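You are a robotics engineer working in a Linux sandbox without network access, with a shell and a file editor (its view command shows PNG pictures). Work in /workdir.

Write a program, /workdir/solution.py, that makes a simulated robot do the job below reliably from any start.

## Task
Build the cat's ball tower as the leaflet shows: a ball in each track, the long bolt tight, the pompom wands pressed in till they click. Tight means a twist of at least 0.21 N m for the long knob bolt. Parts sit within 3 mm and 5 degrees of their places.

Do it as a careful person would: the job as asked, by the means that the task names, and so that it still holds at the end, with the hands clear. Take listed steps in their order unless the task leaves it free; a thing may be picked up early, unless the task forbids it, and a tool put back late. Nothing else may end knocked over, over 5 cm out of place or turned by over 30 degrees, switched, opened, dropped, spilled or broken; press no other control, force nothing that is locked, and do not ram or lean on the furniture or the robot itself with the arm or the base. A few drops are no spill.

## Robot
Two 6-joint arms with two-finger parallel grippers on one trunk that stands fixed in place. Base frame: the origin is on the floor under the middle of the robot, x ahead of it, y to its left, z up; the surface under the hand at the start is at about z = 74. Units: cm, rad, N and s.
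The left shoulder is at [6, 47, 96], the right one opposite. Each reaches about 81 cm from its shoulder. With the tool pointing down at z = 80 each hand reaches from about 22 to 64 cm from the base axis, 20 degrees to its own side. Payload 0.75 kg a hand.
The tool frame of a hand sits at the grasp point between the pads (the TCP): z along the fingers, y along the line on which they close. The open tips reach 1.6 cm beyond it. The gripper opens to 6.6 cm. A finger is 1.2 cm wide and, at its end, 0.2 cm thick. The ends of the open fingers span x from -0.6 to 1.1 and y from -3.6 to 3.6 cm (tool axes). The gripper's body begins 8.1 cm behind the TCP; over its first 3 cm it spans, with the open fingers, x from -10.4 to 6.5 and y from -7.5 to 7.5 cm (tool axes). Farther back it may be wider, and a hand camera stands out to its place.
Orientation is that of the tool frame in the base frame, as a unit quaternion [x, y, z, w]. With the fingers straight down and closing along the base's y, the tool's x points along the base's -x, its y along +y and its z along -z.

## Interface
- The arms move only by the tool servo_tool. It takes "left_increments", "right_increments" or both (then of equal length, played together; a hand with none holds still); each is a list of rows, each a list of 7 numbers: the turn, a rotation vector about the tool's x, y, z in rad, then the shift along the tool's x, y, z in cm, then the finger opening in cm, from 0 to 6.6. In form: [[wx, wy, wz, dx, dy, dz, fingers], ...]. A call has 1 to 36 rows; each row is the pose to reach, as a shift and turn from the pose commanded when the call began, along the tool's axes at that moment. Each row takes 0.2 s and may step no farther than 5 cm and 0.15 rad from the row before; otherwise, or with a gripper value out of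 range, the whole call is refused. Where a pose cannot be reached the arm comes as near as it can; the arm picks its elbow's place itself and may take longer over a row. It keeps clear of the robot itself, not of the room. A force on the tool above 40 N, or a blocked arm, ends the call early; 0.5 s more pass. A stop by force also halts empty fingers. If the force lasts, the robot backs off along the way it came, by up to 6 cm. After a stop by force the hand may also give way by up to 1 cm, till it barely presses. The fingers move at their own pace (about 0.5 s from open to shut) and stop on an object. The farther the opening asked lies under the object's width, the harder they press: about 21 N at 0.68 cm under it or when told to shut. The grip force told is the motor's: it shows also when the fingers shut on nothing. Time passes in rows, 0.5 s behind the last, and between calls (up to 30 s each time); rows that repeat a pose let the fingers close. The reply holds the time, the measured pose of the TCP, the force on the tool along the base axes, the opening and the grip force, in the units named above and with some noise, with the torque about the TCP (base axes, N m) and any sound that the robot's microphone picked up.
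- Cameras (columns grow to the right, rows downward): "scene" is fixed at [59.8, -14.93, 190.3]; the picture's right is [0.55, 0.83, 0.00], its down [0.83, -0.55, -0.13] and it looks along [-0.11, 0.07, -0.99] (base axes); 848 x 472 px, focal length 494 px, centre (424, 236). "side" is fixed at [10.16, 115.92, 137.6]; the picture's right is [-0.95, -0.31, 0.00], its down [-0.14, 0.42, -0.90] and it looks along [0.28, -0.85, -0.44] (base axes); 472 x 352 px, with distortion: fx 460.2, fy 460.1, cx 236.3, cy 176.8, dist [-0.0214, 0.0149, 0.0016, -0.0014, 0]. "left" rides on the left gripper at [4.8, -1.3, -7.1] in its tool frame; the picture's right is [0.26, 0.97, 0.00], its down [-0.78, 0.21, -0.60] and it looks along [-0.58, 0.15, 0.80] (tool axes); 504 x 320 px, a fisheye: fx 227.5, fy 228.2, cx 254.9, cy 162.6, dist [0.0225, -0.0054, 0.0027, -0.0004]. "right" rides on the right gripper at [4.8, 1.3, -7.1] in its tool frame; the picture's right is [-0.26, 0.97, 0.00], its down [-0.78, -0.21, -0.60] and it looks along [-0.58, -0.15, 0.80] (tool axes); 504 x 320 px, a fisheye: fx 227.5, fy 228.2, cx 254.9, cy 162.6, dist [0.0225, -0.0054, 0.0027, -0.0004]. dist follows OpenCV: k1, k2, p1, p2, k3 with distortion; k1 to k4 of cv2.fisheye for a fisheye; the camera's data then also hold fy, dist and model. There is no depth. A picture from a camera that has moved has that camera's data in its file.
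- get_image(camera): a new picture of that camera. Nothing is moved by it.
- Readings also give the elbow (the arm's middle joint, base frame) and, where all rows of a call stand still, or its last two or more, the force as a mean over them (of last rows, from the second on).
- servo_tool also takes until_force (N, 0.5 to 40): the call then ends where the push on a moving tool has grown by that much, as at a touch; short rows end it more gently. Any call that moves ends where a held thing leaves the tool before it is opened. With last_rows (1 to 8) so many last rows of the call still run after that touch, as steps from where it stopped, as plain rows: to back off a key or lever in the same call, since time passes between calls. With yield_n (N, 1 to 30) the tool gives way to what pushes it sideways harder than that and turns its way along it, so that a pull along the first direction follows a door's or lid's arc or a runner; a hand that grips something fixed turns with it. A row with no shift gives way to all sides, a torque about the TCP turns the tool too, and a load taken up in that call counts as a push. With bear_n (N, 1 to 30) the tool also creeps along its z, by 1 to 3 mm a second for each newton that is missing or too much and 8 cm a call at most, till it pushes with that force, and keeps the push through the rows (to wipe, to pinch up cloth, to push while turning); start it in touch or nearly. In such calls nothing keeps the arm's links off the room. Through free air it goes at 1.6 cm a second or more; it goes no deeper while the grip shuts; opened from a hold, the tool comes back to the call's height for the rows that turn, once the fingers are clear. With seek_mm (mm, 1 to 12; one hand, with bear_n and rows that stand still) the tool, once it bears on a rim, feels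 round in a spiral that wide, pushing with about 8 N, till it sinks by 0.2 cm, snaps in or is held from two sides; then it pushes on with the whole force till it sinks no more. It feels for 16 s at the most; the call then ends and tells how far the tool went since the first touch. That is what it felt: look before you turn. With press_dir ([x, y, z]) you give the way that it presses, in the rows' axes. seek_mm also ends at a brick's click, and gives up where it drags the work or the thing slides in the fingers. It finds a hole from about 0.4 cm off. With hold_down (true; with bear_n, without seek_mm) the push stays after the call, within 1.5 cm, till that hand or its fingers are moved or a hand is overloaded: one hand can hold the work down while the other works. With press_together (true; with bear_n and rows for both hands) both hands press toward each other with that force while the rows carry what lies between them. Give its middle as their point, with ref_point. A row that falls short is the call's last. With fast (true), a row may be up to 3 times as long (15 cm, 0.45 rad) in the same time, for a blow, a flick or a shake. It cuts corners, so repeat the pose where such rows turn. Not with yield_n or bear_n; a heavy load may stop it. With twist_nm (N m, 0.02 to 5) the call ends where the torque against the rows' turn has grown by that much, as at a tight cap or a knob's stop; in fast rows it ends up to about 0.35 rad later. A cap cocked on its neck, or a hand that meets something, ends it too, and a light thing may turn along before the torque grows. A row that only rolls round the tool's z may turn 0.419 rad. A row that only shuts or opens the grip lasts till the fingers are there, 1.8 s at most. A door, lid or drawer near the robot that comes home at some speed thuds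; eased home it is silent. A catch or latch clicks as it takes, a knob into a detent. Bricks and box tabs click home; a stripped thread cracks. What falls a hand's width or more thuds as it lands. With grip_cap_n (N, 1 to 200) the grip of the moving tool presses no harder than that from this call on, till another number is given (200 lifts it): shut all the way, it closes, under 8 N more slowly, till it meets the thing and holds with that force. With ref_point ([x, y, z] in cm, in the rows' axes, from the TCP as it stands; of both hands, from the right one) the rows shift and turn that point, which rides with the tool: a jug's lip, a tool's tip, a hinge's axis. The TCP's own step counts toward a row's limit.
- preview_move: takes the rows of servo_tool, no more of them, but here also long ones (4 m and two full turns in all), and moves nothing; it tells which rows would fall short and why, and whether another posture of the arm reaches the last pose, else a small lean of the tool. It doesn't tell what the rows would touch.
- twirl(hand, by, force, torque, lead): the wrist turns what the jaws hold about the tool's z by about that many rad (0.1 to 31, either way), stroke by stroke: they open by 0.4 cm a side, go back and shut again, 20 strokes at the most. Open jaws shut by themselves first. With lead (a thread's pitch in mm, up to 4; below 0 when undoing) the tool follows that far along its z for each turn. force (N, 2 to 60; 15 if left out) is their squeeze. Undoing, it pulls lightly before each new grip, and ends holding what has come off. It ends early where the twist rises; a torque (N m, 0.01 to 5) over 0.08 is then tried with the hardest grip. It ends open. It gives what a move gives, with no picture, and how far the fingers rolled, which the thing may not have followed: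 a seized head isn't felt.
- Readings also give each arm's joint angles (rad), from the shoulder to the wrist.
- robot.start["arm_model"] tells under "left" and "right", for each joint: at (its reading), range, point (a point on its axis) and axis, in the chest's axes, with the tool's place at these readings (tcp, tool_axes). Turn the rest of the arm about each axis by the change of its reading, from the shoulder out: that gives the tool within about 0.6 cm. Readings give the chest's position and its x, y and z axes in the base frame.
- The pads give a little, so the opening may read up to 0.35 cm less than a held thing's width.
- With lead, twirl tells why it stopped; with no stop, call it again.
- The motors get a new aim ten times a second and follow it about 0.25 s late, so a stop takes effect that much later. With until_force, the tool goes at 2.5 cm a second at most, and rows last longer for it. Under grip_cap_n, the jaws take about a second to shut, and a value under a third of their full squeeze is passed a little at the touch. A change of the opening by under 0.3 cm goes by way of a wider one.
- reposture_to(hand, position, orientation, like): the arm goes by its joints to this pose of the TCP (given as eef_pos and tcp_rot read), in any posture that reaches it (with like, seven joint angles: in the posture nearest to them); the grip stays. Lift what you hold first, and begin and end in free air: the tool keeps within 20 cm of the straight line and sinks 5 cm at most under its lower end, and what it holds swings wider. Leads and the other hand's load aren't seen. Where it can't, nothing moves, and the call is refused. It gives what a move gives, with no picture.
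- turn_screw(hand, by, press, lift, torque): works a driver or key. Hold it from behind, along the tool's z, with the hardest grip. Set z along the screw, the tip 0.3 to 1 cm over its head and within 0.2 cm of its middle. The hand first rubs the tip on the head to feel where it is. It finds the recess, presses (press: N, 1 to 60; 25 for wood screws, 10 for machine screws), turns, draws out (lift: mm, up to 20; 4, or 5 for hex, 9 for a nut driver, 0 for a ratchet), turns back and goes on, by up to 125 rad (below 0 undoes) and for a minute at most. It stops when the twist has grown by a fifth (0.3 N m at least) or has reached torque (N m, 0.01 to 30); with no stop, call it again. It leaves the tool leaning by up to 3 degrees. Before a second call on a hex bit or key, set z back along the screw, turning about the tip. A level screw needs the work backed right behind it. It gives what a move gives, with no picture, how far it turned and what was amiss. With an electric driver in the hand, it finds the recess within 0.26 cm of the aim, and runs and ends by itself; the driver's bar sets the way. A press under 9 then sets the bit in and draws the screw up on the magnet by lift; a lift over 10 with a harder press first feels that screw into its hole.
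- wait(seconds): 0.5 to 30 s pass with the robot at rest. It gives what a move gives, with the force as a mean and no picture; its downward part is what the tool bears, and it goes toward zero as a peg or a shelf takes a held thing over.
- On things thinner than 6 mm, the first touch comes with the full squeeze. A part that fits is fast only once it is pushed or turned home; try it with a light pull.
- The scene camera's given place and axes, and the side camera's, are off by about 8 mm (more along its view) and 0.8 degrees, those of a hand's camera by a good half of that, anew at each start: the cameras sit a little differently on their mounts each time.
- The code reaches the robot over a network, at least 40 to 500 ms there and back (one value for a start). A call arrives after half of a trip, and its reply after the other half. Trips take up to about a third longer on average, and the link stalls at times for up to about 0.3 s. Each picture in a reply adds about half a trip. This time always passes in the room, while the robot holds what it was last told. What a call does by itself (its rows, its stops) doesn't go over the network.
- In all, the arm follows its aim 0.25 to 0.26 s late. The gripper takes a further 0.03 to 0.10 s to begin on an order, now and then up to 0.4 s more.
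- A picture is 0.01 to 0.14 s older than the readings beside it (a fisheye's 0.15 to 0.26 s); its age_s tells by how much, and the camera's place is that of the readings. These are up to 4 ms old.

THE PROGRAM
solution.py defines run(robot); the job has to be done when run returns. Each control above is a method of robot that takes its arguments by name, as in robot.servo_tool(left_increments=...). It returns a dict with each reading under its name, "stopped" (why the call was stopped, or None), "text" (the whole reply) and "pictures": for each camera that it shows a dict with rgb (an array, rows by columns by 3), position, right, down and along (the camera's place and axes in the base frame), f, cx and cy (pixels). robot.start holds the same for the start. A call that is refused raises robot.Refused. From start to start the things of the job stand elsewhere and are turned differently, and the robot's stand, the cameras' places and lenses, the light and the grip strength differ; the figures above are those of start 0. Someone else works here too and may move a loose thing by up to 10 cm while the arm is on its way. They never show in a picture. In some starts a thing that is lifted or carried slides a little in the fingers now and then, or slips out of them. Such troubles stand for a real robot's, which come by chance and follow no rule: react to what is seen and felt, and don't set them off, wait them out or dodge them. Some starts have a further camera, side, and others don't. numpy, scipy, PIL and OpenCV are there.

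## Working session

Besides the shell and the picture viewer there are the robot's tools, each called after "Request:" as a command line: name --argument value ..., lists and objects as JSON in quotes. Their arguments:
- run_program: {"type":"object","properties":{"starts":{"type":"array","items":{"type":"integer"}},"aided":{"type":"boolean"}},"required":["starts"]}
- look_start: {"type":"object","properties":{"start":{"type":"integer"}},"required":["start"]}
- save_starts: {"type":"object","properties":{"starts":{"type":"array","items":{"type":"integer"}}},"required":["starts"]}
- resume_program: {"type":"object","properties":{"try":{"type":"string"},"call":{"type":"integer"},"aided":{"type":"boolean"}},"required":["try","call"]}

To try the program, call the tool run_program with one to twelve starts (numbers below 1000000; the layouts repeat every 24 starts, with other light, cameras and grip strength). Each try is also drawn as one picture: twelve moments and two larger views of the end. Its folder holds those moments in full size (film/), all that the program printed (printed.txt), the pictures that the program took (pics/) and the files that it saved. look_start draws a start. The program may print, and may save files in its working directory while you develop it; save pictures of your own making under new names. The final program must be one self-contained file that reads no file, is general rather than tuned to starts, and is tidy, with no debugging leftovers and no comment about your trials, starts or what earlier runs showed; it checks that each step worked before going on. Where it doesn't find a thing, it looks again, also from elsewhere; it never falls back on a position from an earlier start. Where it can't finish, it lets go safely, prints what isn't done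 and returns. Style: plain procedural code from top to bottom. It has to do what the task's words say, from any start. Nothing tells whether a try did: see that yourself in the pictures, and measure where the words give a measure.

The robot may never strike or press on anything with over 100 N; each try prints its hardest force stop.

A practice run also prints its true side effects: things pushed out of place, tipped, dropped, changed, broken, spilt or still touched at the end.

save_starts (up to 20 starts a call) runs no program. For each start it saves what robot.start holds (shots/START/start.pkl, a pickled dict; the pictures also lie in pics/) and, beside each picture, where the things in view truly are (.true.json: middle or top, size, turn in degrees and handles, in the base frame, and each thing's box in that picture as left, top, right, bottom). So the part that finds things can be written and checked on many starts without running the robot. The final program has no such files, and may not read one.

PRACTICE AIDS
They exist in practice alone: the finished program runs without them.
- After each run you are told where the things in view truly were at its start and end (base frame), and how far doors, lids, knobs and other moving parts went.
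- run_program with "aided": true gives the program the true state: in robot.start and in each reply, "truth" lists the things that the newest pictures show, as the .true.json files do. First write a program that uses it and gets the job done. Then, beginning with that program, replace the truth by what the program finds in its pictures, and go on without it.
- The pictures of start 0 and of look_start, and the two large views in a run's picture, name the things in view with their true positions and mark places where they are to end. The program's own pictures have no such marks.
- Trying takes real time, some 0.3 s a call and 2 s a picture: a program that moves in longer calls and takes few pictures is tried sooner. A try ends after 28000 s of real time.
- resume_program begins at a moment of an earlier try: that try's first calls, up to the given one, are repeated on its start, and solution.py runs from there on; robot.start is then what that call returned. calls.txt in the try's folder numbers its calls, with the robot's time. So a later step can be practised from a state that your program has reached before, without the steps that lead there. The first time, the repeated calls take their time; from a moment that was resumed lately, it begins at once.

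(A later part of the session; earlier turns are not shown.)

```bash
cd /workdir && cat src/g_hand.py
```

```text
# ---------------------------------------------------------------- taking parts

def see_shaft(cam, guess, span):
    """The bolt from close by: its shaft is sought across the picture, and then its knob along the shaft."""
    def scores(T, kind, shifts):
        return agreement(cam, T, part_model(kind), shifts) + match(cam, T, part_model(kind), shifts, 0.2)

    def best_shift(T, shifts, with_knob):
        shaft = scores(T, "shaft", shifts)
        total = shaft + 0.6 * np.maximum(scores(T, "knob", shifts), 0.5) if with_knob else shaft
        total = total - 0.1 * length((apply(T, nearest) + shifts - pivot) / [span, span, min(span, 1.0)]) ** 2
        best = total.argmax()
        return shifted(T, shifts[best]), total[best] - 8 * length(step_to(guess, T)[3:]) ** 2, shaft[best] / 1.4

    nearest = np.clip(apply(inverse(guess), cam["T"][:3, 3])[2], -15, -4) * UP
    T, pivot = guess, apply(guess, nearest)
    across = unit(np.cross(guess[:3, 2], pivot - cam["T"][:3, 3]))
    axes = np.array([guess[:3, 2], np.cross(across, guess[:3, 2]), across])
    for reach, turns in ((span, np.linspace(-2, 2, 9) * (0.5 + span)), (0.2, np.linspace(-1, 1, 5))):
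        sizes = np.array([[reach], [min(reach, 1)], [reach]]) * axes
        shifts = np.stack(np.meshgrid(0, np.linspace(-1, 1, 5), np.linspace(-1, 1, 61)), -1).reshape(-1, 3) @ sizes
        swung = [pose(apply(T, nearest), rot(turn * DEG * axes[1])) @ pose(-apply(T, nearest)) @ T for turn in turns]
        T = best_of(*(best_shift(each, shifts, False) for each in swung))[0]
        T, _, quality = best_shift(T, grid(1, 0.1) @ sizes, True)
    keep_fit(cam, "bolt", T, quality, guess)  # dev
    return T, quality


def see_part(cam, kind, guess, span, tilt=3 * DEG):
    """A part's pose near a guess, and how well it fits."""
    model = part_model(kind)
    spread = [span] * 3 + [tilt, tilt, max(tilt, 6 * DEG)]
    best = fit(cam, guess, model, spread, reaches=(10, 6, 3, 2))
    if best[1] < 0.8 or span > 0.6:
        rough = search(cam, guess, model, span, max(span / 6, 0.1), np.linspace(-span, span, 7))
        best = best_of(best, fit(cam, rough, model, spread, guess, (10, 6, 3, 2)))
    if kind in LYING:
        rough = best[0] if best[1] > 0.5 else guess
        shifts = grid(0.6, 0.06, np.linspace(-0.6, 0.6, 5)) @ swing(UP, unit((rough - cam["T"])[:3, 3])).T
        rough = shifted(rough, shifts[agreement(cam, rough, model, shifts).argmax()])
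        best = best_of(best, fit(cam, rough, model, spread, guess, (4, 3, 2)))
    keep_fit(cam, kind, *best, guess)  # dev
    return best


def locate(cam, thing):
    """Lays the map onto a close picture and finds the thing in it, also where it has been moved or has fallen."""
    kind, shifts = thing["kind"], grid(3, 0.25)
    near = [each for each in things("loose") + [top_disc()] if length(each["T"][:3, 3] - thing["T"][:3, 3]) < 18]
    votes = sum(match(cam, each["T"], lambda eye: outline(each["kind"], eye), shifts, 0.4) * (1 + (each is thing)) for each in near)
    votes = ndimage.gaussian_filter(votes.reshape(25, 25), 1).ravel() - 0.03 * length(shifts)
    guess = shifted(thing["T"], shifts[votes.argmax()])
    if kind in DISCS:
        T, quality = fit_disc(cam, guess, kind, 2)
    else:
        T, quality = see_shaft(cam, thing["T"], 3.0) if kind == "bolt" else see_part(cam, kind, guess, 1.0)
    keep_fit(cam, kind, T, quality, thing["T"])  # dev
    if quality < 0.7 and kind not in DISCS:
        for found in loose_in(cam, kind, around(guess[:3, 3], 8 if kind == "wand" else 3))[:2]:
            T, quality = best_of((T, quality), see_part(cam, kind, found["T"], 1.0, 8 * DEG))
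    if quality < 0.55:
        raise Trouble(f"the {kind} is not where it was seen")
    shift_map(T[:3, 3] - thing["T"][:3, 3] if length((T - guess)[:2, 3]) < 1.2 else shifts[votes.argmax()])
    thing["T"] = T


def close_in(robot, hand, kind, T, grasp, backs):
    """Goes in along the fingers onto a grasp, looking at each of these distances. Gives the part's pose."""
    for back in backs:
        settle(robot, hand, drawn_back(T @ grasp, back), within=0.4, speed=2.0)
        cam = look(robot, hand)
        seen, quality = see_shaft(cam, T, 0.75) if kind == "bolt" else see_part(cam, kind, T, 0.5, 1.5 * DEG)
        if quality > 0.4:
            T = seen
        elif back:
            raise Trouble(f"the {kind} has gone from under the hand")
    goals = np.array([drawn_back(T @ grasp, back) for back in np.linspace(0, 0.4, 9)])
    goal = goals[(joints(hand, goals)[:, 1] < HIGHEST[1]).argmax()]
    adjust(robot, hand, goal)
    if length(miss_at(hand, goal, PINCH)[:3]) > (0.8 if kind == "ball" else 0.5):
        raise Trouble(f"the fingers do not get to the {kind}")
    return T


def take_hold(robot, hand, kind, T):
    """Shuts the fingers on a part. Gives its pose in the tool's frame."""
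    arm = ARMS[hand]
    grip = inverse(arm["tool"]) @ T
    fingers(robot, hand, WIDTHS[kind] + 0.5)
    fingers(robot, hand, 0)
    note("gap", kind, arm["gap"])  # dev
    if not max(WIDTHS[kind] - 0.45, 0.1) < arm["gap"] < WIDTHS[kind] + 0.35:
        fingers(robot, hand, WIDTHS[kind] + 1.5)
        raise Trouble(f"the fingers missed the {kind}")
    return grip @ FLIP if kind == "post" and apply(inverse(grip), PINCH)[2] < 0 else grip


def see_rod(cam, kind, tool, grip, span=0.64):
    """A slim part between the fingers, where it can only have slid and swung."""
    def score(turn):
        T = tool @ pose(PINCH, rot_y(turn * DEG)) @ pose(-PINCH) @ grip
        scores = agreement(cam, T, model, shifts) - 0.025 * length(shifts) / span - 0.001 * abs(turn)
        return shifted(T, shifts[scores.argmax()]), scores.max()

    model, shifts = part_model("thread" if kind == "bolt" else kind), grid(span, 0.08)[:, [0, 2, 1]] @ tool[:3, :3].T
    grip = pose(grip[:3, 3] * [1, 0, 1], swing(grip[:3, 2], unit(grip[:3, 2] * [1, 0, 1])) @ grip[:3, :3])
    axes, skew = np.kron(np.eye(2), tool[:3, :3]), (0.1 if kind == "bolt" else 1.5) * DEG
    spread = axes / np.array([0.3, 0.02, 0.3, skew, 4 * DEG, skew]) ** 2 @ axes.T
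    best = (None, -1)
    for turns in (np.linspace(-8, 8, 25 if kind == "bolt" else 5), range(-60, 61, 5)):
        if best[1] < 0.65:
            best = best_of(best, fit(cam, best_of(*map(score, turns))[0], model, spread, reaches=(4, 3, 2)))
    keep_fit(cam, kind, *best, tool @ grip)  # dev
    return best


def see_load(cam, hand, span=0.4):
    """Measures anew how a part sits in the fingers; for the shiny bolt one camera is not enough."""
    arm, load = ARMS[hand], ARMS[hand]["load"]
    if load["kind"] == "bolt":
        return 0.0
    if load["kind"] in LYING:
        T, quality = see_rod(cam, load["kind"], arm["tool"], load["grip"])
    else:
        T, quality = see_part(cam, load["kind"], arm["tool"] @ load["grip"], span)
        for turn in (0, -12, 12, -25, 25, -40, 40):
            if quality < 0.6:
                guess = arm["tool"] @ pose(PINCH, rot_y(turn * DEG)) @ pose(-PINCH) @ load["grip"]
                T, quality = best_of((T, quality), see_part(cam, load["kind"], guess, 1.0, 8 * DEG))
    if quality > 0.4:
        load["grip"] = inverse(arm["tool"]) @ T
    note("  grip", apply(inverse(load["grip"]), PINCH), load["grip"][:3, 2])  # dev
    return quality


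def on_tower(T):
    return length((T - WORLD["tower"])[:2, 3]) < SHAPES["base"][0][0]


def rank(thing, costs):
    """How late a loose thing is best taken, with the hand and grasp; early if the growing tower would get in the way."""
    def cheapest():
        return min((best_grasp(hand, thing, costs, 2 * failures_at(thing)) + (hand,) for hand in HANDS), key=lambda way: way[0])

    cost, grasp, hand = cheapest()
    now = later = min(cost, 100)
    if thing["kind"] in ("post", "ball") and length((thing["T"] - WORLD["tower"])[:2, 3]) < 30:
        WORLD["things"].append({"kind": "tower", "state": "fixed", "T": WORLD["tower"]})
        later = min(cheapest()[0], 100)
        WORLD["things"].pop()
    if thing["kind"] == "ball":
        turn = -(now + later) / 10 + 30 * (failures_at(thing) > 3)
    else:
        turn = now - 1.5 * np.clip(later - now, 0, 25) + 6 * failures_at(thing)
    note("  rank", thing["T"][:3, 3], hand, now, later) if now > 15 else 0  # dev
    return turn - 8 * thing["score"] - 30 * on_tower(thing["T"]), hand, thing, grasp if np.isfinite(cost) else None


def pick_up(robot, kind, costs):
    """Takes the handiest loose part of a kind off the table. Gives the hand."""
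    if not things("loose", kind):
        hunt(robot, kind)
    _, hand, thing, grasp = min((rank(thing, costs) for thing in things("loose", kind)), key=lambda choice: choice[0])
    note("pick", kind, hand, thing["T"][:3, 3], _ + 8 * thing["score"], "lean", *([] if grasp is None else [np.arccos(-grasp[2, 2]) / DEG, "z", apply(grasp, PINCH)[2]]), "lying" * int(thing["T"][2, 2] < .5))  # dev
    chance = 2 * failures_at(thing)
    WORLD["failures"].append((kind, thing["T"][:3, 3]))
    if grasp is not None:
        park(robot, other(hand))
        ARMS[hand]["opening"] = 6.6
        travel(robot, hand, drawn_back(thing["T"] @ grasp, 11 if kind == "wand" else 9))
        cam = look(robot, hand)
    else:
        hand = nearest_hand(thing["T"][:3, 3])
        cam = look_down(robot, hand, thing["T"][:3, 3], 9, 45)
    if cam is None:
        raise Trouble(f"no hand can get at a {kind}")
    arm = ARMS[hand]
    locate(cam, thing)
    cost, grasp = best_grasp(hand, thing, costs, chance, arm["tool"])
    if not np.isfinite(cost):
        raise Trouble(f"the {hand} hand cannot get at the {kind}")
    for _ in range(2):
        ready = drawn_back(thing["T"] @ grasp, 10)
        if length(step_to(arm["tool"], ready) * [1, 1, 1, 15, 15, 15]) > 4:
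            travel(robot, hand, ready)
            locate(look(robot, hand), thing)
            cost, better = best_grasp(hand, thing, costs, 0, arm["tool"])
            grasp = better if kind == "ball" and np.isfinite(cost) else grasp
    room = room_for(hand, (thing["T"] @ grasp)[None], WIDTHS[kind] + 1.0, skip=thing)[0]
    arm["opening"] = WIDTHS[kind] + (0.7 if chance else 1.0 + float(np.clip(room - 0.3, 0, 1.3)))
    if kind == "bolt":
        close_in(robot, hand, kind, thing["T"], drawn_back(grasp, 1.5), (2.5, 0))
        touch_down(robot, hand, 2.5)
        T = arm["tool"] @ inverse(grasp)
    else:
        T = close_in(robot, hand, kind, thing["T"], grasp, (3,) if kind == "ball" else (3.5, 0))
    thing["grip"] = take_hold(robot, hand, kind, T)
    thing["state"], arm["load"] = "held", thing
    if not on_tower(T):
        WORLD["free places"].append((kind, underside(kind, T)))
    glide(robot, hand, raised(arm["tool"], 5), 1.8)
    if see_load(look(robot, hand), hand, 1.0 if kind in HUB else 0.4) < 0.35 and kind in ("post", "wand"):
        glide(robot, hand, raised(arm["tool"], -5), 1.8, free=False)
        let_go(robot, hand)
        raise Trouble(f"what the hand took does not look like a {kind}")
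    WORLD["failures"].pop()
    return hand


def let_go(robot, hand, back=5.0):
    arm = ARMS[hand]
    thing, arm["load"] = arm["load"], None
    fingers(robot, hand, WIDTHS[thing["kind"]] + 0.9)
    glide(robot, hand, drawn_back(arm["tool"], back), 1.8)


def set_down(robot, hand, costs=None):
    """Puts the part down, best where its like or a disc has lain; with the costs of fitting it, so that it is easy to take."""
    arm, load = ARMS[hand], ARMS[hand]["load"]
    kind, grip = load["kind"], load["grip"]
    places = [place for was, place in WORLD["free places"] if was == kind != "bolt" or was in (HUB if kind == "bolt" else DISCS)]
    unproven = [np.array([*WORLD["middle"][:2], BOARD]) + [x, y, 0] for x in (-14, -5) for y in (-44, -34, -24, 24, 34)]
    turns = [pose(R=aim(heading, lean * DEG)) for heading in HEADINGS[::2] for lean in range(-45, 50, 6)]
    turns = [shifted(turn, -underside(kind, turn @ grip)) for turn in turns]
    tools = np.array([shifted(turn, place) for place in places + unproven for turn in turns])
    slant = np.arccos(np.clip((tools @ grip)[:, 2, 2], -1, 1))
    unrest = slant if kind in DISCS else np.minimum(slant + (kind == "bolt"), np.abs(slant - np.pi / 2)) * (kind != "ball")
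    cost = effort(hand, pose(2 * UP) @ tools, arm["gap"] + 1, rises=(4,), load=load) + 25 * unrest
    cost[len(places) * len(turns):] += 40
    if costs and kind in LYING:
        likely = np.argsort(cost)[:30]
        for k in likely:
            cost[k] += min(min(best_grasp(each, dict(load, T=tools[k] @ grip), costs, 0)[0] for each in HANDS), 50) - 50
    if not np.isfinite(cost.min()):
        raise Trouble(f"the {hand} hand reaches no place to put the {kind} down")
    note("set down", kind, cost.min())  # dev
    travel(robot, hand, raised(tools[cost.argmin()], 4))
    glide(robot, hand, tools[cost.argmin()], 1.2, free=False)
    let_go(robot, hand)


def see_offer(cam, kind, guess):
    """A part that the other hand holds out, where the two arms' readings may disagree by several cm."""
    if kind in DISCS:
        return best_of(fit_disc(cam, guess, kind, 4), see_part(cam, kind, guess, 2.4, 5 * DEG))
    shifts = grid(7.5, 0.3, np.linspace(-4, 4, 5)) @ swing(UP, unit((guess - cam["T"])[:3, 3])).T
    scores, best = match(cam, guess, part_model(kind), shifts, 0.3) - 0.02 * length(shifts), (guess, 0.0)
    for _ in range(4):
        shift = shifts[scores.argmax()]
        scores[length(shifts - shift) < 1.4] = -1
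        if best[1] < 0.7:
            best = best_of(best, see_part(cam, kind, shifted(guess, shift), 0.8, 6 * DEG))
    return best


def hand_over(robot, giver, tool, grasp):
    """Passes a part to the other hand, and gives that hand."""
    taker, thing = other(giver), ARMS[giver]["load"]
    kind = thing["kind"]
    travel(robot, giver, tool)
    see_load(look(robot, giver), giver)
    T = ARMS[giver]["tool"] @ thing["grip"]
    ARMS[taker]["opening"] = 6.6
    travel(robot, taker, drawn_back(T @ grasp, 8))
    T, quality = see_offer(look(robot, taker), kind, T)
    if quality < 0.48:
        raise Trouble(f"the {taker} hand does not see the {kind} held out to it")
    ARMS[taker]["opening"] = min(WIDTHS[kind] + 2.8, 6.6)
    T = close_in(robot, taker, kind, T, drawn_back(grasp, -1.0 if kind == "bolt" else 0), (5, 2.5, 0))
    thing["grip"] = take_hold(robot, taker, kind, T)
    ARMS[taker]["load"] = thing
    let_go(robot, giver)
    see_load(look(robot, taker), taker, 1.0 if kind in HUB else 0.4)
    return taker


def best_placing(hand, poses):
    """Of these poses in the tower's frame, the one that suits the part as it is held; None if none does."""
    load = ARMS[hand]["load"]
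    cost = placing_effort(hand, load["kind"], poses, inverse(load["grip"]))
    note("placing", cost.min())  # dev
    return poses[cost.argmin()] if np.isfinite(cost.min()) else None


def sits_well(kind, grip):
    """Whether a part is held so that the hand's camera sees its lower end on the way into a hole."""
    if kind == "bolt":
        return grip[2, 2] < -0.15 and grip[0, 2] < 0 and apply(inverse(grip), PINCH)[2] < -13.3
    return kind not in LYING or grip[2, 2] < -0.55 and grip[0, 2] < 0.1


def fetch(robot, kind, place):
    """Gets a part into a hand that can fit it. Gives the hand and the part's pose to be in the tower's frame."""
    costs = fitting_costs(kind, place)
    hand = next((hand for hand in HANDS if ARMS[hand]["load"]), None) or pick_up(robot, kind, costs)
    for _ in range(4):
        grip = ARMS[hand]["load"]["grip"]
        if sits_well(kind, grip):
            park(robot, other(hand))
            goal = best_placing(hand, placings(kind, place, grip))
            if goal is not None:
                return hand, goal
        meeting = None if kind == "bolt" and np.isfinite(costs[hand].min()) else plan_meeting(hand, costs)
        if meeting is None:
            break
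        hand = hand_over(robot, hand, *meeting)
    set_down(robot, hand, costs)
    raise Trouble(f"the {kind} does not come to sit well in a hand")
```

```bash
cd /workdir && cat src/h_fit.py
```

```text
# ---------------------------------------------------------------- guiding a part by sight
# Poses named X, goal or place are in the tower's frame, whose origin is the middle of the base's top.
# Each arm keeps the tower's pose as it follows from that arm's own readings.

def part_now(hand):
    return inverse(ARMS[hand]["tower"]) @ ARMS[hand]["tool"] @ ARMS[hand]["load"]["grip"]


def tool_for(hand, X):
    return ARMS[hand]["tower"] @ X @ inverse(ARMS[hand]["load"]["grip"])


def sight(robot, hand):
    """Measures with a hand's own camera where its part is."""
    arm, load = ARMS[hand], ARMS[hand]["load"]
    cam = look(robot, hand)
    see_load(cam, hand)
    see_tower(hand, cam, [(load["kind"], arm["tool"] @ load["grip"], 2)])
    note_part(hand)  # dev


def viewpoints(hand, marks, busy):
    """Poses from which a free hand sees these points while the other works at the poses busy, and their costs."""
    arm, worker, count = ARMS[hand], ARMS[other(hand)], 8000
    heading, rise, distance, roll = DICE.uniform([0, 22 * DEG, 20, 0], [2 * np.pi, 52 * DEG, 38, 2 * np.pi], (count, 4)).T
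    eyes = marks[0] + distance[:, None] * (level(heading) * np.cos(rise)[:, None] + UP * np.sin(rise)[:, None])
    along = unit(unit(marks - eyes[:, None]).mean(1) + DICE.normal(0, 0.14, (count, 3)))
    right = unit(np.cross(along, UP))
    right = right * np.cos(roll)[:, None] + np.cross(along, right) * np.sin(roll)[:, None]
    views = np.tile(np.eye(4), (count, 1, 1))
    views[:, :3] = np.stack([right, np.cross(along, right), along, eyes], 2)
    tools = views @ inverse(arm["mount"])
    in_sight = sample(arm["eye"]["free"], project(arm["eye"], (marks - tools[:, None, :3, 3]) @ tools[:, :3, :3]))
    cost = 0.2 * distance + ((rise - 36 * DEG) / (12 * DEG)) ** 2 + 10 * (2 - in_sight.mean(1) - in_sight[:, 0])
    keep = np.argsort(cost + strain(hand, tools))[:900]
    tools, eyes, cost = tools[keep], eyes[keep], cost[keep]

    body = np.concatenate([placed(busy, hand_spheres(worker["gap"])[3::4]), placed(busy, PALM), link_spheres(other(hand), busy)], 1)
    load = placed(busy @ worker["load"]["grip"], part_spheres(worker["load"]["kind"]))
    own = np.concatenate([placed(tools, hand_spheres(6.6)[::4]), placed(tools, PALM), link_spheres(hand, tools)], 1)
    apart = np.minimum(between(own, np.vstack([*body, *load])), room_for(hand, tools, 6.6) + 1)
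    lines = eyes[:, None] + (marks[0] - eyes[:, None]) * np.linspace(0, 0.8, 12)[:, None]
    hidden = between(np.concatenate([lines, 0 * lines[..., :1]], 2), body[-1])
    cost += effort(hand, tools, 6.6) + np.where(apart > 3, 0.5 * np.maximum(6 - apart, 0) ** 2, np.inf)
    if not np.isfinite(cost.min()):
        raise Trouble("the free hand finds no place to watch from")
    return tools, cost + np.maximum(3.5 - hidden, 0) ** 2


def watch(robot, hand, margin, viewpoint=None):
    """A picture by the other hand, less this hand, in the tower's frame; taken from a new viewpoint if one is given."""
    arm, load, watcher = ARMS[hand], ARMS[hand]["load"], ARMS[other(hand)]
    if viewpoint is not None:
        watcher.update(opening=6.6, tower=WORLD["tower"])
        travel(robot, other(hand), viewpoint)
        note("view", apply(inverse(WORLD["tower"]), (viewpoint @ watcher["mount"])[:3, 3]))  # dev
    cam = look(robot, other(hand))
    part = watcher["tower"] @ part_now(hand)
    cover_fingers(cam, part @ inverse(load["grip"]), arm["gap"])
    cover_spheres(cam, placed(part @ inverse(load["grip"]), PALM), 0.3)
    see_tower(other(hand), cam, [(load["kind"], part, margin)], viewpoint is None)
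    return dict(cam, T=inverse(watcher["tower"]) @ cam["T"])


def watch_disc(robot, hand, span=0.5):
    """Measures with the other hand's camera where this hand's disc is."""
    arm, load = ARMS[hand], ARMS[hand]["load"]
    cam = watch(robot, hand, int(3 + 6 * span))
    X, quality = see_part(cam, load["kind"], part_now(hand), span, 5 * DEG)
    if span > 1 or quality < 0.6:
        X, quality = best_of((X, quality), fit_disc(cam, X, load["kind"], 1.5))
    if quality < 0.4:
        raise Trouble(f"the {load['kind']} is not to be seen over the tower")
    R = arm["tower"][:3, :3] @ X[:3, :3]
    part = pose(apply(arm["tool"], PINCH) - R @ apply(inverse(load["grip"]), PINCH), R)
    load["grip"], arm["tower"] = inverse(arm["tool"]) @ part, part @ inverse(X)
    note_part(hand)  # dev


def watch_bolt(robot, hand, span=0.4):
    """Measures where the bolt is: its own hand sees how the fingers stand to the tower, the other sees it from the side."""
    arm, load = ARMS[hand], ARMS[hand]["load"]
    rim = apply(inverse(arm["tool"]) @ arm["tower"] @ top_disc()["place"], circle(0 * UP, SHAPES["roof"][0][0], 36, "", 0)[0])
    if sample(arm["eye"]["free"], project(arm["eye"], rim)).mean() > 0.2:
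        sight(robot, hand)
    cam = watch(robot, hand, int(3 + 6 * span))
    T, quality = see_rod(dict(cam, T=arm["tower"] @ cam["T"]), "bolt", arm["tool"], load["grip"], span)
    if quality < 0.4:
        raise Trouble("the bolt is not to be seen over the tower")
    load["grip"] = inverse(arm["tool"]) @ T
    note("  grip", apply(inverse(load["grip"]), PINCH), load["grip"][:3, 2])  # dev
    note_part(hand)  # dev


def see_knob(hand, cam, place, highest):
    """The middle of the knob of the bolt in the tower, up to this height over its place; None where there is no knob."""
    def paleness(shifts):
        side = 1.5 * level(bearing((cam["T"] - T)[:3, 3]) + np.linspace(-0.8, 0.8, 7)) + T[:3, 3]
        return np.maximum(sample(cam["rgb"], project(cam, side + shifts[:, None])).max(2).mean(1) - 55, 0) / 120

    arm, model = ARMS[hand], part_model("knob")
    see_tower(hand, cam, [("knob", arm["tower"] @ raised(place, height), 4) for height in (0, 1)])
    T = arm["tower"] @ place
    shifts = grid(1.2, 0.2, np.arange(-0.4, highest, 0.2))
    shifts = shifts[length(shifts[:, :2]) < 0.35 + 0.06 * shifts[:, 2]]
    scores = match(cam, T, model, shifts, 0.3) - paleness(shifts) - 0.15 * (shifts[:, 2] > 2.5)
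    shifts = shifts[scores.argmax()] + grid(0.3, 0.06, np.linspace(-0.3, 0.3, 9))
    scores = agreement(cam, T, model, shifts) + match(cam, T, model, shifts, 0.15) - paleness(shifts)
    scores -= length(shifts[:, :2]) / (3 + np.abs(shifts[:, 2]))
    keep_fit(cam, "knob", shifted(T, shifts[scores.argmax()]), scores.max(), T)  # dev
    return T[:3, 3] + shifts[scores.argmax()] if scores.max() > 0.7 else None


def clicked():
    """Whether the present part has been heard to snap in, and not to pop out again."""
    sounds = " ".join(SOUNDS)
    return max(sounds.rfind("snap"), sounds.rfind("click")) > sounds.rfind("pop")


def seated(hand, cam, kind, goal, still=False):
    """Whether a hand's picture shows a part that has been let go in its place."""
    arm = ARMS[hand]
    see_tower(hand, cam, [(kind, arm["tower"] @ goal, 6)], still)
    cam = dict(cam, T=inverse(arm["tower"]) @ cam["T"])
    for thing in things("built", kind):
        if length((thing["place"] - cam["T"])[:3, 3]) < length((goal - cam["T"])[:3, 3]):
            cover_part(cam, kind, thing["place"])
    X, quality = best_of(*(see_part(cam, kind, raised(goal, height), 0.2) for height in (0, PIN)))
    offset, tilt, way = (X - goal)[:3, 3], np.arccos(min(X[2, 2], 1)) / DEG, unit((goal - cam["T"])[:3, 3])
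    offset -= (0.65 if kind in DISCS else 1) * (offset @ way) * way
    note("seat", kind, (X - goal)[:3, 3], length(offset), tilt, quality)  # dev
    return quality > 0.45 and length(offset) < 0.3 and tilt < (2.5 if kind in DISCS else 6)


def ball_in_track(robot, place):
    """Whether the scene camera shows a red patch of a ball's size anywhere along the top track."""
    survey(robot)
    patch = np.vstack([0 * UP, level(np.arange(8) * np.pi / 4)])
    centres = np.vstack([circle(place[2, 3] * UP, place[0, 3] + out, 120, "", 0)[0] for out in (-0.5, 0, 0.5)])
    red = sample(cue(WORLD["view"], "red"), project(WORLD["view"], apply(WORLD["tower"], centres[:, None] + patch)))
    note("ball score", np.percentile(red, 30, axis=1).max())  # dev
    return np.percentile(red, 30, axis=1).max() > 1.5


def in_place(robot, kind, place):
    """Takes a fresh look at whether a part is in its place."""
    if kind == "wand":
        return clicked()
    if kind in ("ball", "bolt"):
        return (ball_in_track if kind == "ball" else sink_bolt)(robot, place)
    point = apply(WORLD["tower"], place[:3, 3])
    hand = nearest_hand(point)
    short = (13 if kind in DISCS else 3) * level(bearing(point - ARMS[hand]["shoulder"]))
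    cam = look_down(robot, hand, point - short, 9, 25)
    return cam is not None and seated(hand, cam, kind, place)


# ---------------------------------------------------------------- fitting parts

def hover(robot, hand, goal, height):
    ARMS[hand]["tower"], WORLD["brought"] = WORLD["tower"], True
    travel(robot, hand, tool_for(hand, raised(goal, height)))


def height_over(hand, goal):
    return part_now(hand)[2, 3] - goal[2, 3]


def foot_of(hand):
    """The middle of the part's lower end, in the tool's frame."""
    load = ARMS[hand]["load"]
    return apply(load["grip"], SHAPES[load["kind"]][0][1] * UP)


def steer(robot, hand, X, within):
    adjust(robot, hand, tool_for(hand, X), foot_of(hand), within)


def lower(robot, hand, X, stride=0.12):
    """Inches the part down to this pose, slowly while it is off its line, and no more than a light push where it is stopped."""
    tool, foot = tool_for(hand, X), foot_of(hand)
    way, trace = 0.5 - miss_at(hand, tool, foot)[2], []
    for _ in range(22):
        miss = miss_at(hand, tool, foot)
        trace.append("%.1f/%.1f" % (10 * length(miss[:2]), -10 * miss[2]))  # dev
        if miss[2] > -0.04 or way < 0:
            break
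        miss[2] = -stride * np.clip(2 - length(miss[:2]) / (0.8 * stride), 0.2, 1)
        way += miss[2]
        inch(robot, hand, miss, foot)
    note("lower", *trace)  # dev


def bear_down(robot, hand, way, force):
    """Goes straight down by the way that is left, and pushes there with this force."""
    tool = ARMS[hand]["tool"]
    path = joints(hand, np.array([raised(tool, -max(way, 0) * share) for share in (0.35, 0.7, 1, 1, 1)]))
    return follow(robot, hand, path, -force * np.linspace(0.2, 1, 5)[:, None] * UP, free=False, until_force=40)


def thread_pins(robot, hand, goal, measure):
    """Lowers a part from just above its place until pins and holes have met."""
    def offset():
        return miss_at(hand, tool_for(hand, shifted(goal, error)), foot_of(hand))

    arm, kind, error = ARMS[hand], ARMS[hand]["load"]["kind"], np.zeros(3)
    for attempt in range(8):
        for again in range(3):
            if again or attempt:
                glide(robot, hand, tool_for(hand, shifted(goal, (PIN + 1.8) * UP + error)), 1.5)
            steer(robot, hand, shifted(goal, (PIN + 0.55) * UP + error), 0.3)
            measure(robot, hand)
            shoulder_sinking = arm["play"][1] > 0
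            if length(offset() * [1, 1, 0, 12, 12, 6]) < 0.55 and shoulder_sinking:
                break
        aside = error + level(attempt * 2.4) * 0.13 * (attempt > 1)
        lower(robot, hand, shifted(goal, aside + (PIN - 0.5) * UP))
        if kind == "wand" and clicked():
            return
        measure(robot, hand)
        over = height_over(hand, goal) - PIN
        if over < -0.25 and length(offset()[:2]) < 0.3 + length(error) and part_now(hand)[2, 2] > np.cos(8 * DEG):
            note("threaded", kind, attempt)  # dev
            return
        # The part stands on top of its place, so what it seems to be off in height is an error along the line of sight.
        seer = arm if measure is sight else ARMS[other(hand)]
        way = apply(goal, SHAPES[kind][0][1] * UP) - (inverse(seer["tower"]) @ seer["tool"] @ seer["mount"])[:3, 3]
        over -= 2 * length(part_now(hand)[:2, 2]) * (kind in DISCS)
        error = 0.75 * np.clip(over * way / min(way[2], -2), -0.5, 0.5) * [1, 1, 0]
        note("  error", error)  # dev
        glide(robot, hand, raised(arm["tool"], 1.8), 1.0)
        measure(robot, hand)
    raise Trouble(f"the {kind} does not go into its place")


def fit_post(robot, kind, place):
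    hand, goal = fetch(robot, kind, place)
    hover(robot, hand, goal, 5.5)
    sight(robot, hand)
    thread_pins(robot, hand, goal, sight)
    bear_down(robot, hand, height_over(hand, goal), 6)
    relax(robot, hand)
    let_go(robot, hand)
    return seated(hand, look(robot, hand), kind, goal)


def fit_wand(robot, kind, place):
    """Sets a wand into its hole and presses it in till it clicks."""
    hand, goal = fetch(robot, kind, place)
    hover(robot, hand, goal, 5.5)
    sight(robot, hand)
    thread_pins(robot, hand, goal, sight)
    for force in (4, 8, 12, 16):
        if not clicked():
            bear_down(robot, hand, height_over(hand, goal), force)
            note_part(hand, "pushed")  # dev
    relax(robot, hand)
    if not clicked():
        raise Trouble("the wand does not click in")
    let_go(robot, hand)
    seated(hand, look(robot, hand), kind, goal)  # dev
    return clicked()


def fit_ball(robot, kind, place):
    hand, goal = fetch(robot, kind, place)
    hover(robot, hand, goal, 5.0)
    sight(robot, hand)
    steer(robot, hand, raised(goal, 1.8), 0.3)
    sight(robot, hand)
    steer(robot, hand, raised(goal, 0.2), 0.2)
    let_go(robot, hand)
    return ball_in_track(robot, place)


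def fit_disc_on_posts(robot, kind, place):
    hand, goal = fetch(robot, kind, place)
    hover(robot, hand, goal, 9.0)
    radius = SHAPES[kind][0][0]
    marks = np.vstack([0 * UP, circle(0 * UP, radius, 12, "", 0)[0], circle(-5 * UP, radius + 1.5, 12, "", 0)[0]])
    busy = np.array([tool_for(hand, raised(goal, height)) for height in (9, 6, 3, 0)])
    tools, costs = viewpoints(other(hand), apply(WORLD["tower"] @ goal, marks), busy)
    watch(robot, hand, 12, tools[costs.argmin()])
    glide(robot, hand, tool_for(hand, raised(goal, 4.0)))
    watch_disc(robot, hand, 2.5)
    steer(robot, hand, raised(goal, 3.0), 0.5)
    thread_pins(robot, hand, goal, watch_disc)
    bear_down(robot, hand, height_over(hand, goal), 8 if kind == "roof" else 1)
    relax(robot, hand)
    watch_disc(robot, hand)  # dev
    let_go(robot, hand)
    return seated(other(hand), look(robot, other(hand)), kind, goal, True)


def fit_bolt(robot, kind, place):
    """Feeds the bolt through the roof as far as the fingers can follow, and lets it slide on down."""
    hand, goal = fetch(robot, kind, place)
    mouth = raised(goal, SHAFT - PIN)
    tip, along = apply(mouth, SHAPES[kind][0][1] * UP), (mouth @ inverse(ARMS[hand]["load"]["grip"]))[:3, 2]
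    steeper = unit(level(bearing(along)) - 0.9 * UP)
    hover(robot, hand, pose(tip - 7 * steeper, swing(along, steeper)) @ pose(-tip) @ mouth, PIN)
    sight(robot, hand)
    steer(robot, hand, shifted(mouth, (PIN + 1.2) * UP - 3 * along), 0.5)
    marks = np.vstack([np.outer([0, -1, 1, 2, 3, 18, 19, 20, 21], UP), circle(-2.2 * UP, 7, 10, "", 0)[0]])
    busy = np.array([ARMS[hand]["tool"]] + [tool_for(hand, raised(mouth, height)) for height in (5, -2, 1.5)])
    tools, costs = viewpoints(other(hand), apply(WORLD["tower"] @ goal, marks), busy)
    ways = unit((tools @ ARMS[other(hand)]["mount"] - WORLD["tower"])[:, :2, 3])
    watch(robot, hand, 12, tools[(costs + 2 / (0.01 + (ways @ busy[0, :2, 1]) ** 2)).argmin()])
    watch_bolt(robot, hand, 1.6)
    glide(robot, hand, tool_for(hand, raised(mouth, PIN + 2.2)), 1.5)
    thread_pins(robot, hand, mouth, watch_bolt)
    lowest = BOLT_RELEASE - apply(inverse(ARMS[hand]["load"]["grip"]), PINCH)[2]
    X = part_now(hand)
    lower(robot, hand, raised(X, lowest - height_over(hand, goal)), 0.25)
    if height_over(hand, goal) > SHAFT - 1.3:
        raise Trouble("the bolt does not go through the roof")
    relax(robot, hand)
    WORLD["things"].append({"kind": "mast", "state": "fixed", "T": WORLD["tower"] @ place})
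    ARMS[hand]["load"] = None
    for opening in (1.0, 1.1, 5.5):
        fingers(robot, hand, opening)
        look(robot, other(hand))  # dev
    glide(robot, hand, drawn_back(ARMS[hand]["tool"], 6), 1.8)
    return sink_bolt(robot, place)


def sink_bolt(robot, place):
    """Whether the bolt is down in the tower. Where its tip has caught on a disc, the knob is lifted, centred and let go."""
    hand = nearest_hand(WORLD["tower"][:3, 3])
    arm, misses = ARMS[hand], 0
    for attempt in range(10):
        cam = look_down(robot, hand, apply(WORLD["tower"], place[:3, 3]), 14 + 3 * misses, 45)
        knob = cam and see_knob(hand, cam, place, SHAFT - 1)
        seat = apply(arm["tower"], place[:3, 3])
        down = knob is not None and knob[2] - seat[2] < 2.5
        if knob is None or down or misses > 1:
            WORLD["things"] = [thing for thing in WORLD["things"] if thing["kind"] != "mast"]
            return down
        note("stuck", knob - seat)  # dev
        start, angle = plan_strokes(hand, knob, things("fixed", "mast"))
        grasp = pinching(0 * UP, rot_z(-angle * (attempt % 2)) @ start[:3, :3])
        travel(robot, hand, drawn_back(pose(knob) @ grasp, 7))
        close_in(robot, hand, "knob", pose(knob), grasp, (0,))
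        fingers(robot, hand, 0, grip_cap_n=10)
        misses += arm["gap"] < 2.5
        aside = (seat - knob) * [1, 1, 0] + 0.3 * level(attempt * 2.4) * (attempt > 1)
        glide(robot, hand, shifted(arm["tool"], aside + UP), 1.0, free=False)
        fingers(robot, hand, 6.6, grip_cap_n=200)
        glide(robot, hand, drawn_back(arm["tool"], 6), 1.8)
    raise Trouble("the bolt does not go through the discs")


def plan_strokes(hand, knob, skip):
    """The tool's pose on the knob at the start of a stroke, with as little lean as the reach allows, and the stroke's angle."""
    toward, best = bearing(knob - ARMS[hand]["shoulder"]), (np.inf, None, 0)
    for lean in range(0, 46, 5):
        for half in (45, 35, 25):
            tools = np.array([pinching(knob, aim(toward + turn * DEG, lean * DEG)) for turn in np.linspace(half, -half, 7)])
            cost = effort(hand, tools, 4.5, backs=(3,), skip=next(iter(skip), None)).max() + lean / 6 + 90 / half
            best = min(best, (cost, tools[0], 2 * half * DEG), key=lambda choice: choice[0])
    if not np.isfinite(best[0]):
        raise Trouble("no hand can turn the bolt's knob")
    note("strokes", best[0], np.arccos(-best[1][2, 2]) / DEG, best[2] / DEG)  # dev
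    return best[1:]


def grip_knob(robot, hand, place, R):
    """Shuts the fingers on the bolt's knob, with the tool turned so. Gives the knob's middle."""
    arm = ARMS[hand]
    for _ in range(3):
        knob = see_knob(hand, look(robot, hand), place, 2.5)
        if knob is None:
            raise Trouble("the bolt's knob is not to be seen")
        tool = pinching(knob + 0.2 * UP, R)
        near = length(miss_at(hand, tool, PINCH)[:3]) < 0.6
        adjust(robot, hand, tool, within=0.17)
        if near:
            break
    fingers(robot, hand, 0)
    if not 2.6 < arm["gap"] < 3.5:
        raise Trouble("the fingers missed the bolt's knob")
    return knob


def turn_knob(robot, hand, knob, gripped, angle, **options):
    """Turns on up to this angle from where the knob was gripped, pressing so that the tower does not turn along.

    Gives the twist as the wrist's last joint reads it, friction included; None if a rise of the twist ended the turn.
    """
    arm = ARMS[hand]
    turns = np.linspace(step_to(gripped, arm["tool"])[5], -angle, 24)
    path = paced(hand, joints(hand, np.array([pose(knob, rot_z(turn)) @ pose(-knob) @ gripped for turn in turns])), 3.5)
    reply = follow(robot, hand, path, np.tile(-4 * UP, (len(path), 1)), free=False, **options)
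    return None if reply["stopped"] else arm["torque"] @ arm["tool"][:3, 2] / arm["tool"][2, 2]


def tighten_bolt(robot, place):
    """Screws the knob down in long strokes while it runs free, then in small steps that each measure the twist."""
    hand = nearest_hand(WORLD["tower"][:3, 3])
    arm, idle = ARMS[hand], WORLD["idle twists"]
    start, angle = plan_strokes(hand, apply(WORLD["tower"] @ place, 0.6 * UP), things("built", "bolt"))
    arm.update(opening=4.8, tower=WORLD["tower"])
    travel(robot, hand, drawn_back(start, 4))
    resisting, twists, twist, done = False, [], 0.0, False
    for stroke in range(int(7 * 2 * np.pi / angle)):
        knob = grip_knob(robot, hand, place, start[:3, :3])
        gripped, turned = arm["tool"], 0.0
        while turned < angle - 2 * DEG and not done:
            if resisting:
                turned += 5 * DEG
                twists.append(turn_knob(robot, hand, knob, gripped, turned) - np.median(idle or 0))
                twist = np.convolve(twists, np.ones(3) / 3).max()
                done = twist > TIGHT + 0.09 or len(twists) > 22
                if len(twists) > 3 and np.mean(twists) < 0.08:
                    resisting, twists, done = False, [], False
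            else:
                reading = turn_knob(robot, hand, knob, gripped, angle, twist_nm=0.13)
                turned = -step_to(gripped, arm["tool"])[5] if reading is None else angle
                idle += [] if reading is None else [reading]
                resisting = reading is None or reading > np.median(idle) + 0.1
            note("stroke", stroke, turned / DEG, "h", knob[2] - (arm["tower"] @ place)[2, 3], "tower", arm["tower"][:2, 3], bearing(arm["tower"][:3, 0]) / DEG, "idle", np.array(idle[-1:]), resisting, np.array(twists[-1:]), twist, [t["yaw"] for t in DEV.get("truth") or [] if t["name"] in ("long knob bolt", "tower roof", "ball tower base")])  # dev
        relax(robot, hand)
        fingers(robot, hand, 4.8)
        if done:
            break
        glide(robot, hand, pinching(knob + 0.2 * UP, start[:3, :3]), 4.4)
    glide(robot, hand, drawn_back(arm["tool"], 5), 1.8)
    if not done or twist < TIGHT:
        raise Trouble("the bolt does not get tight")
```

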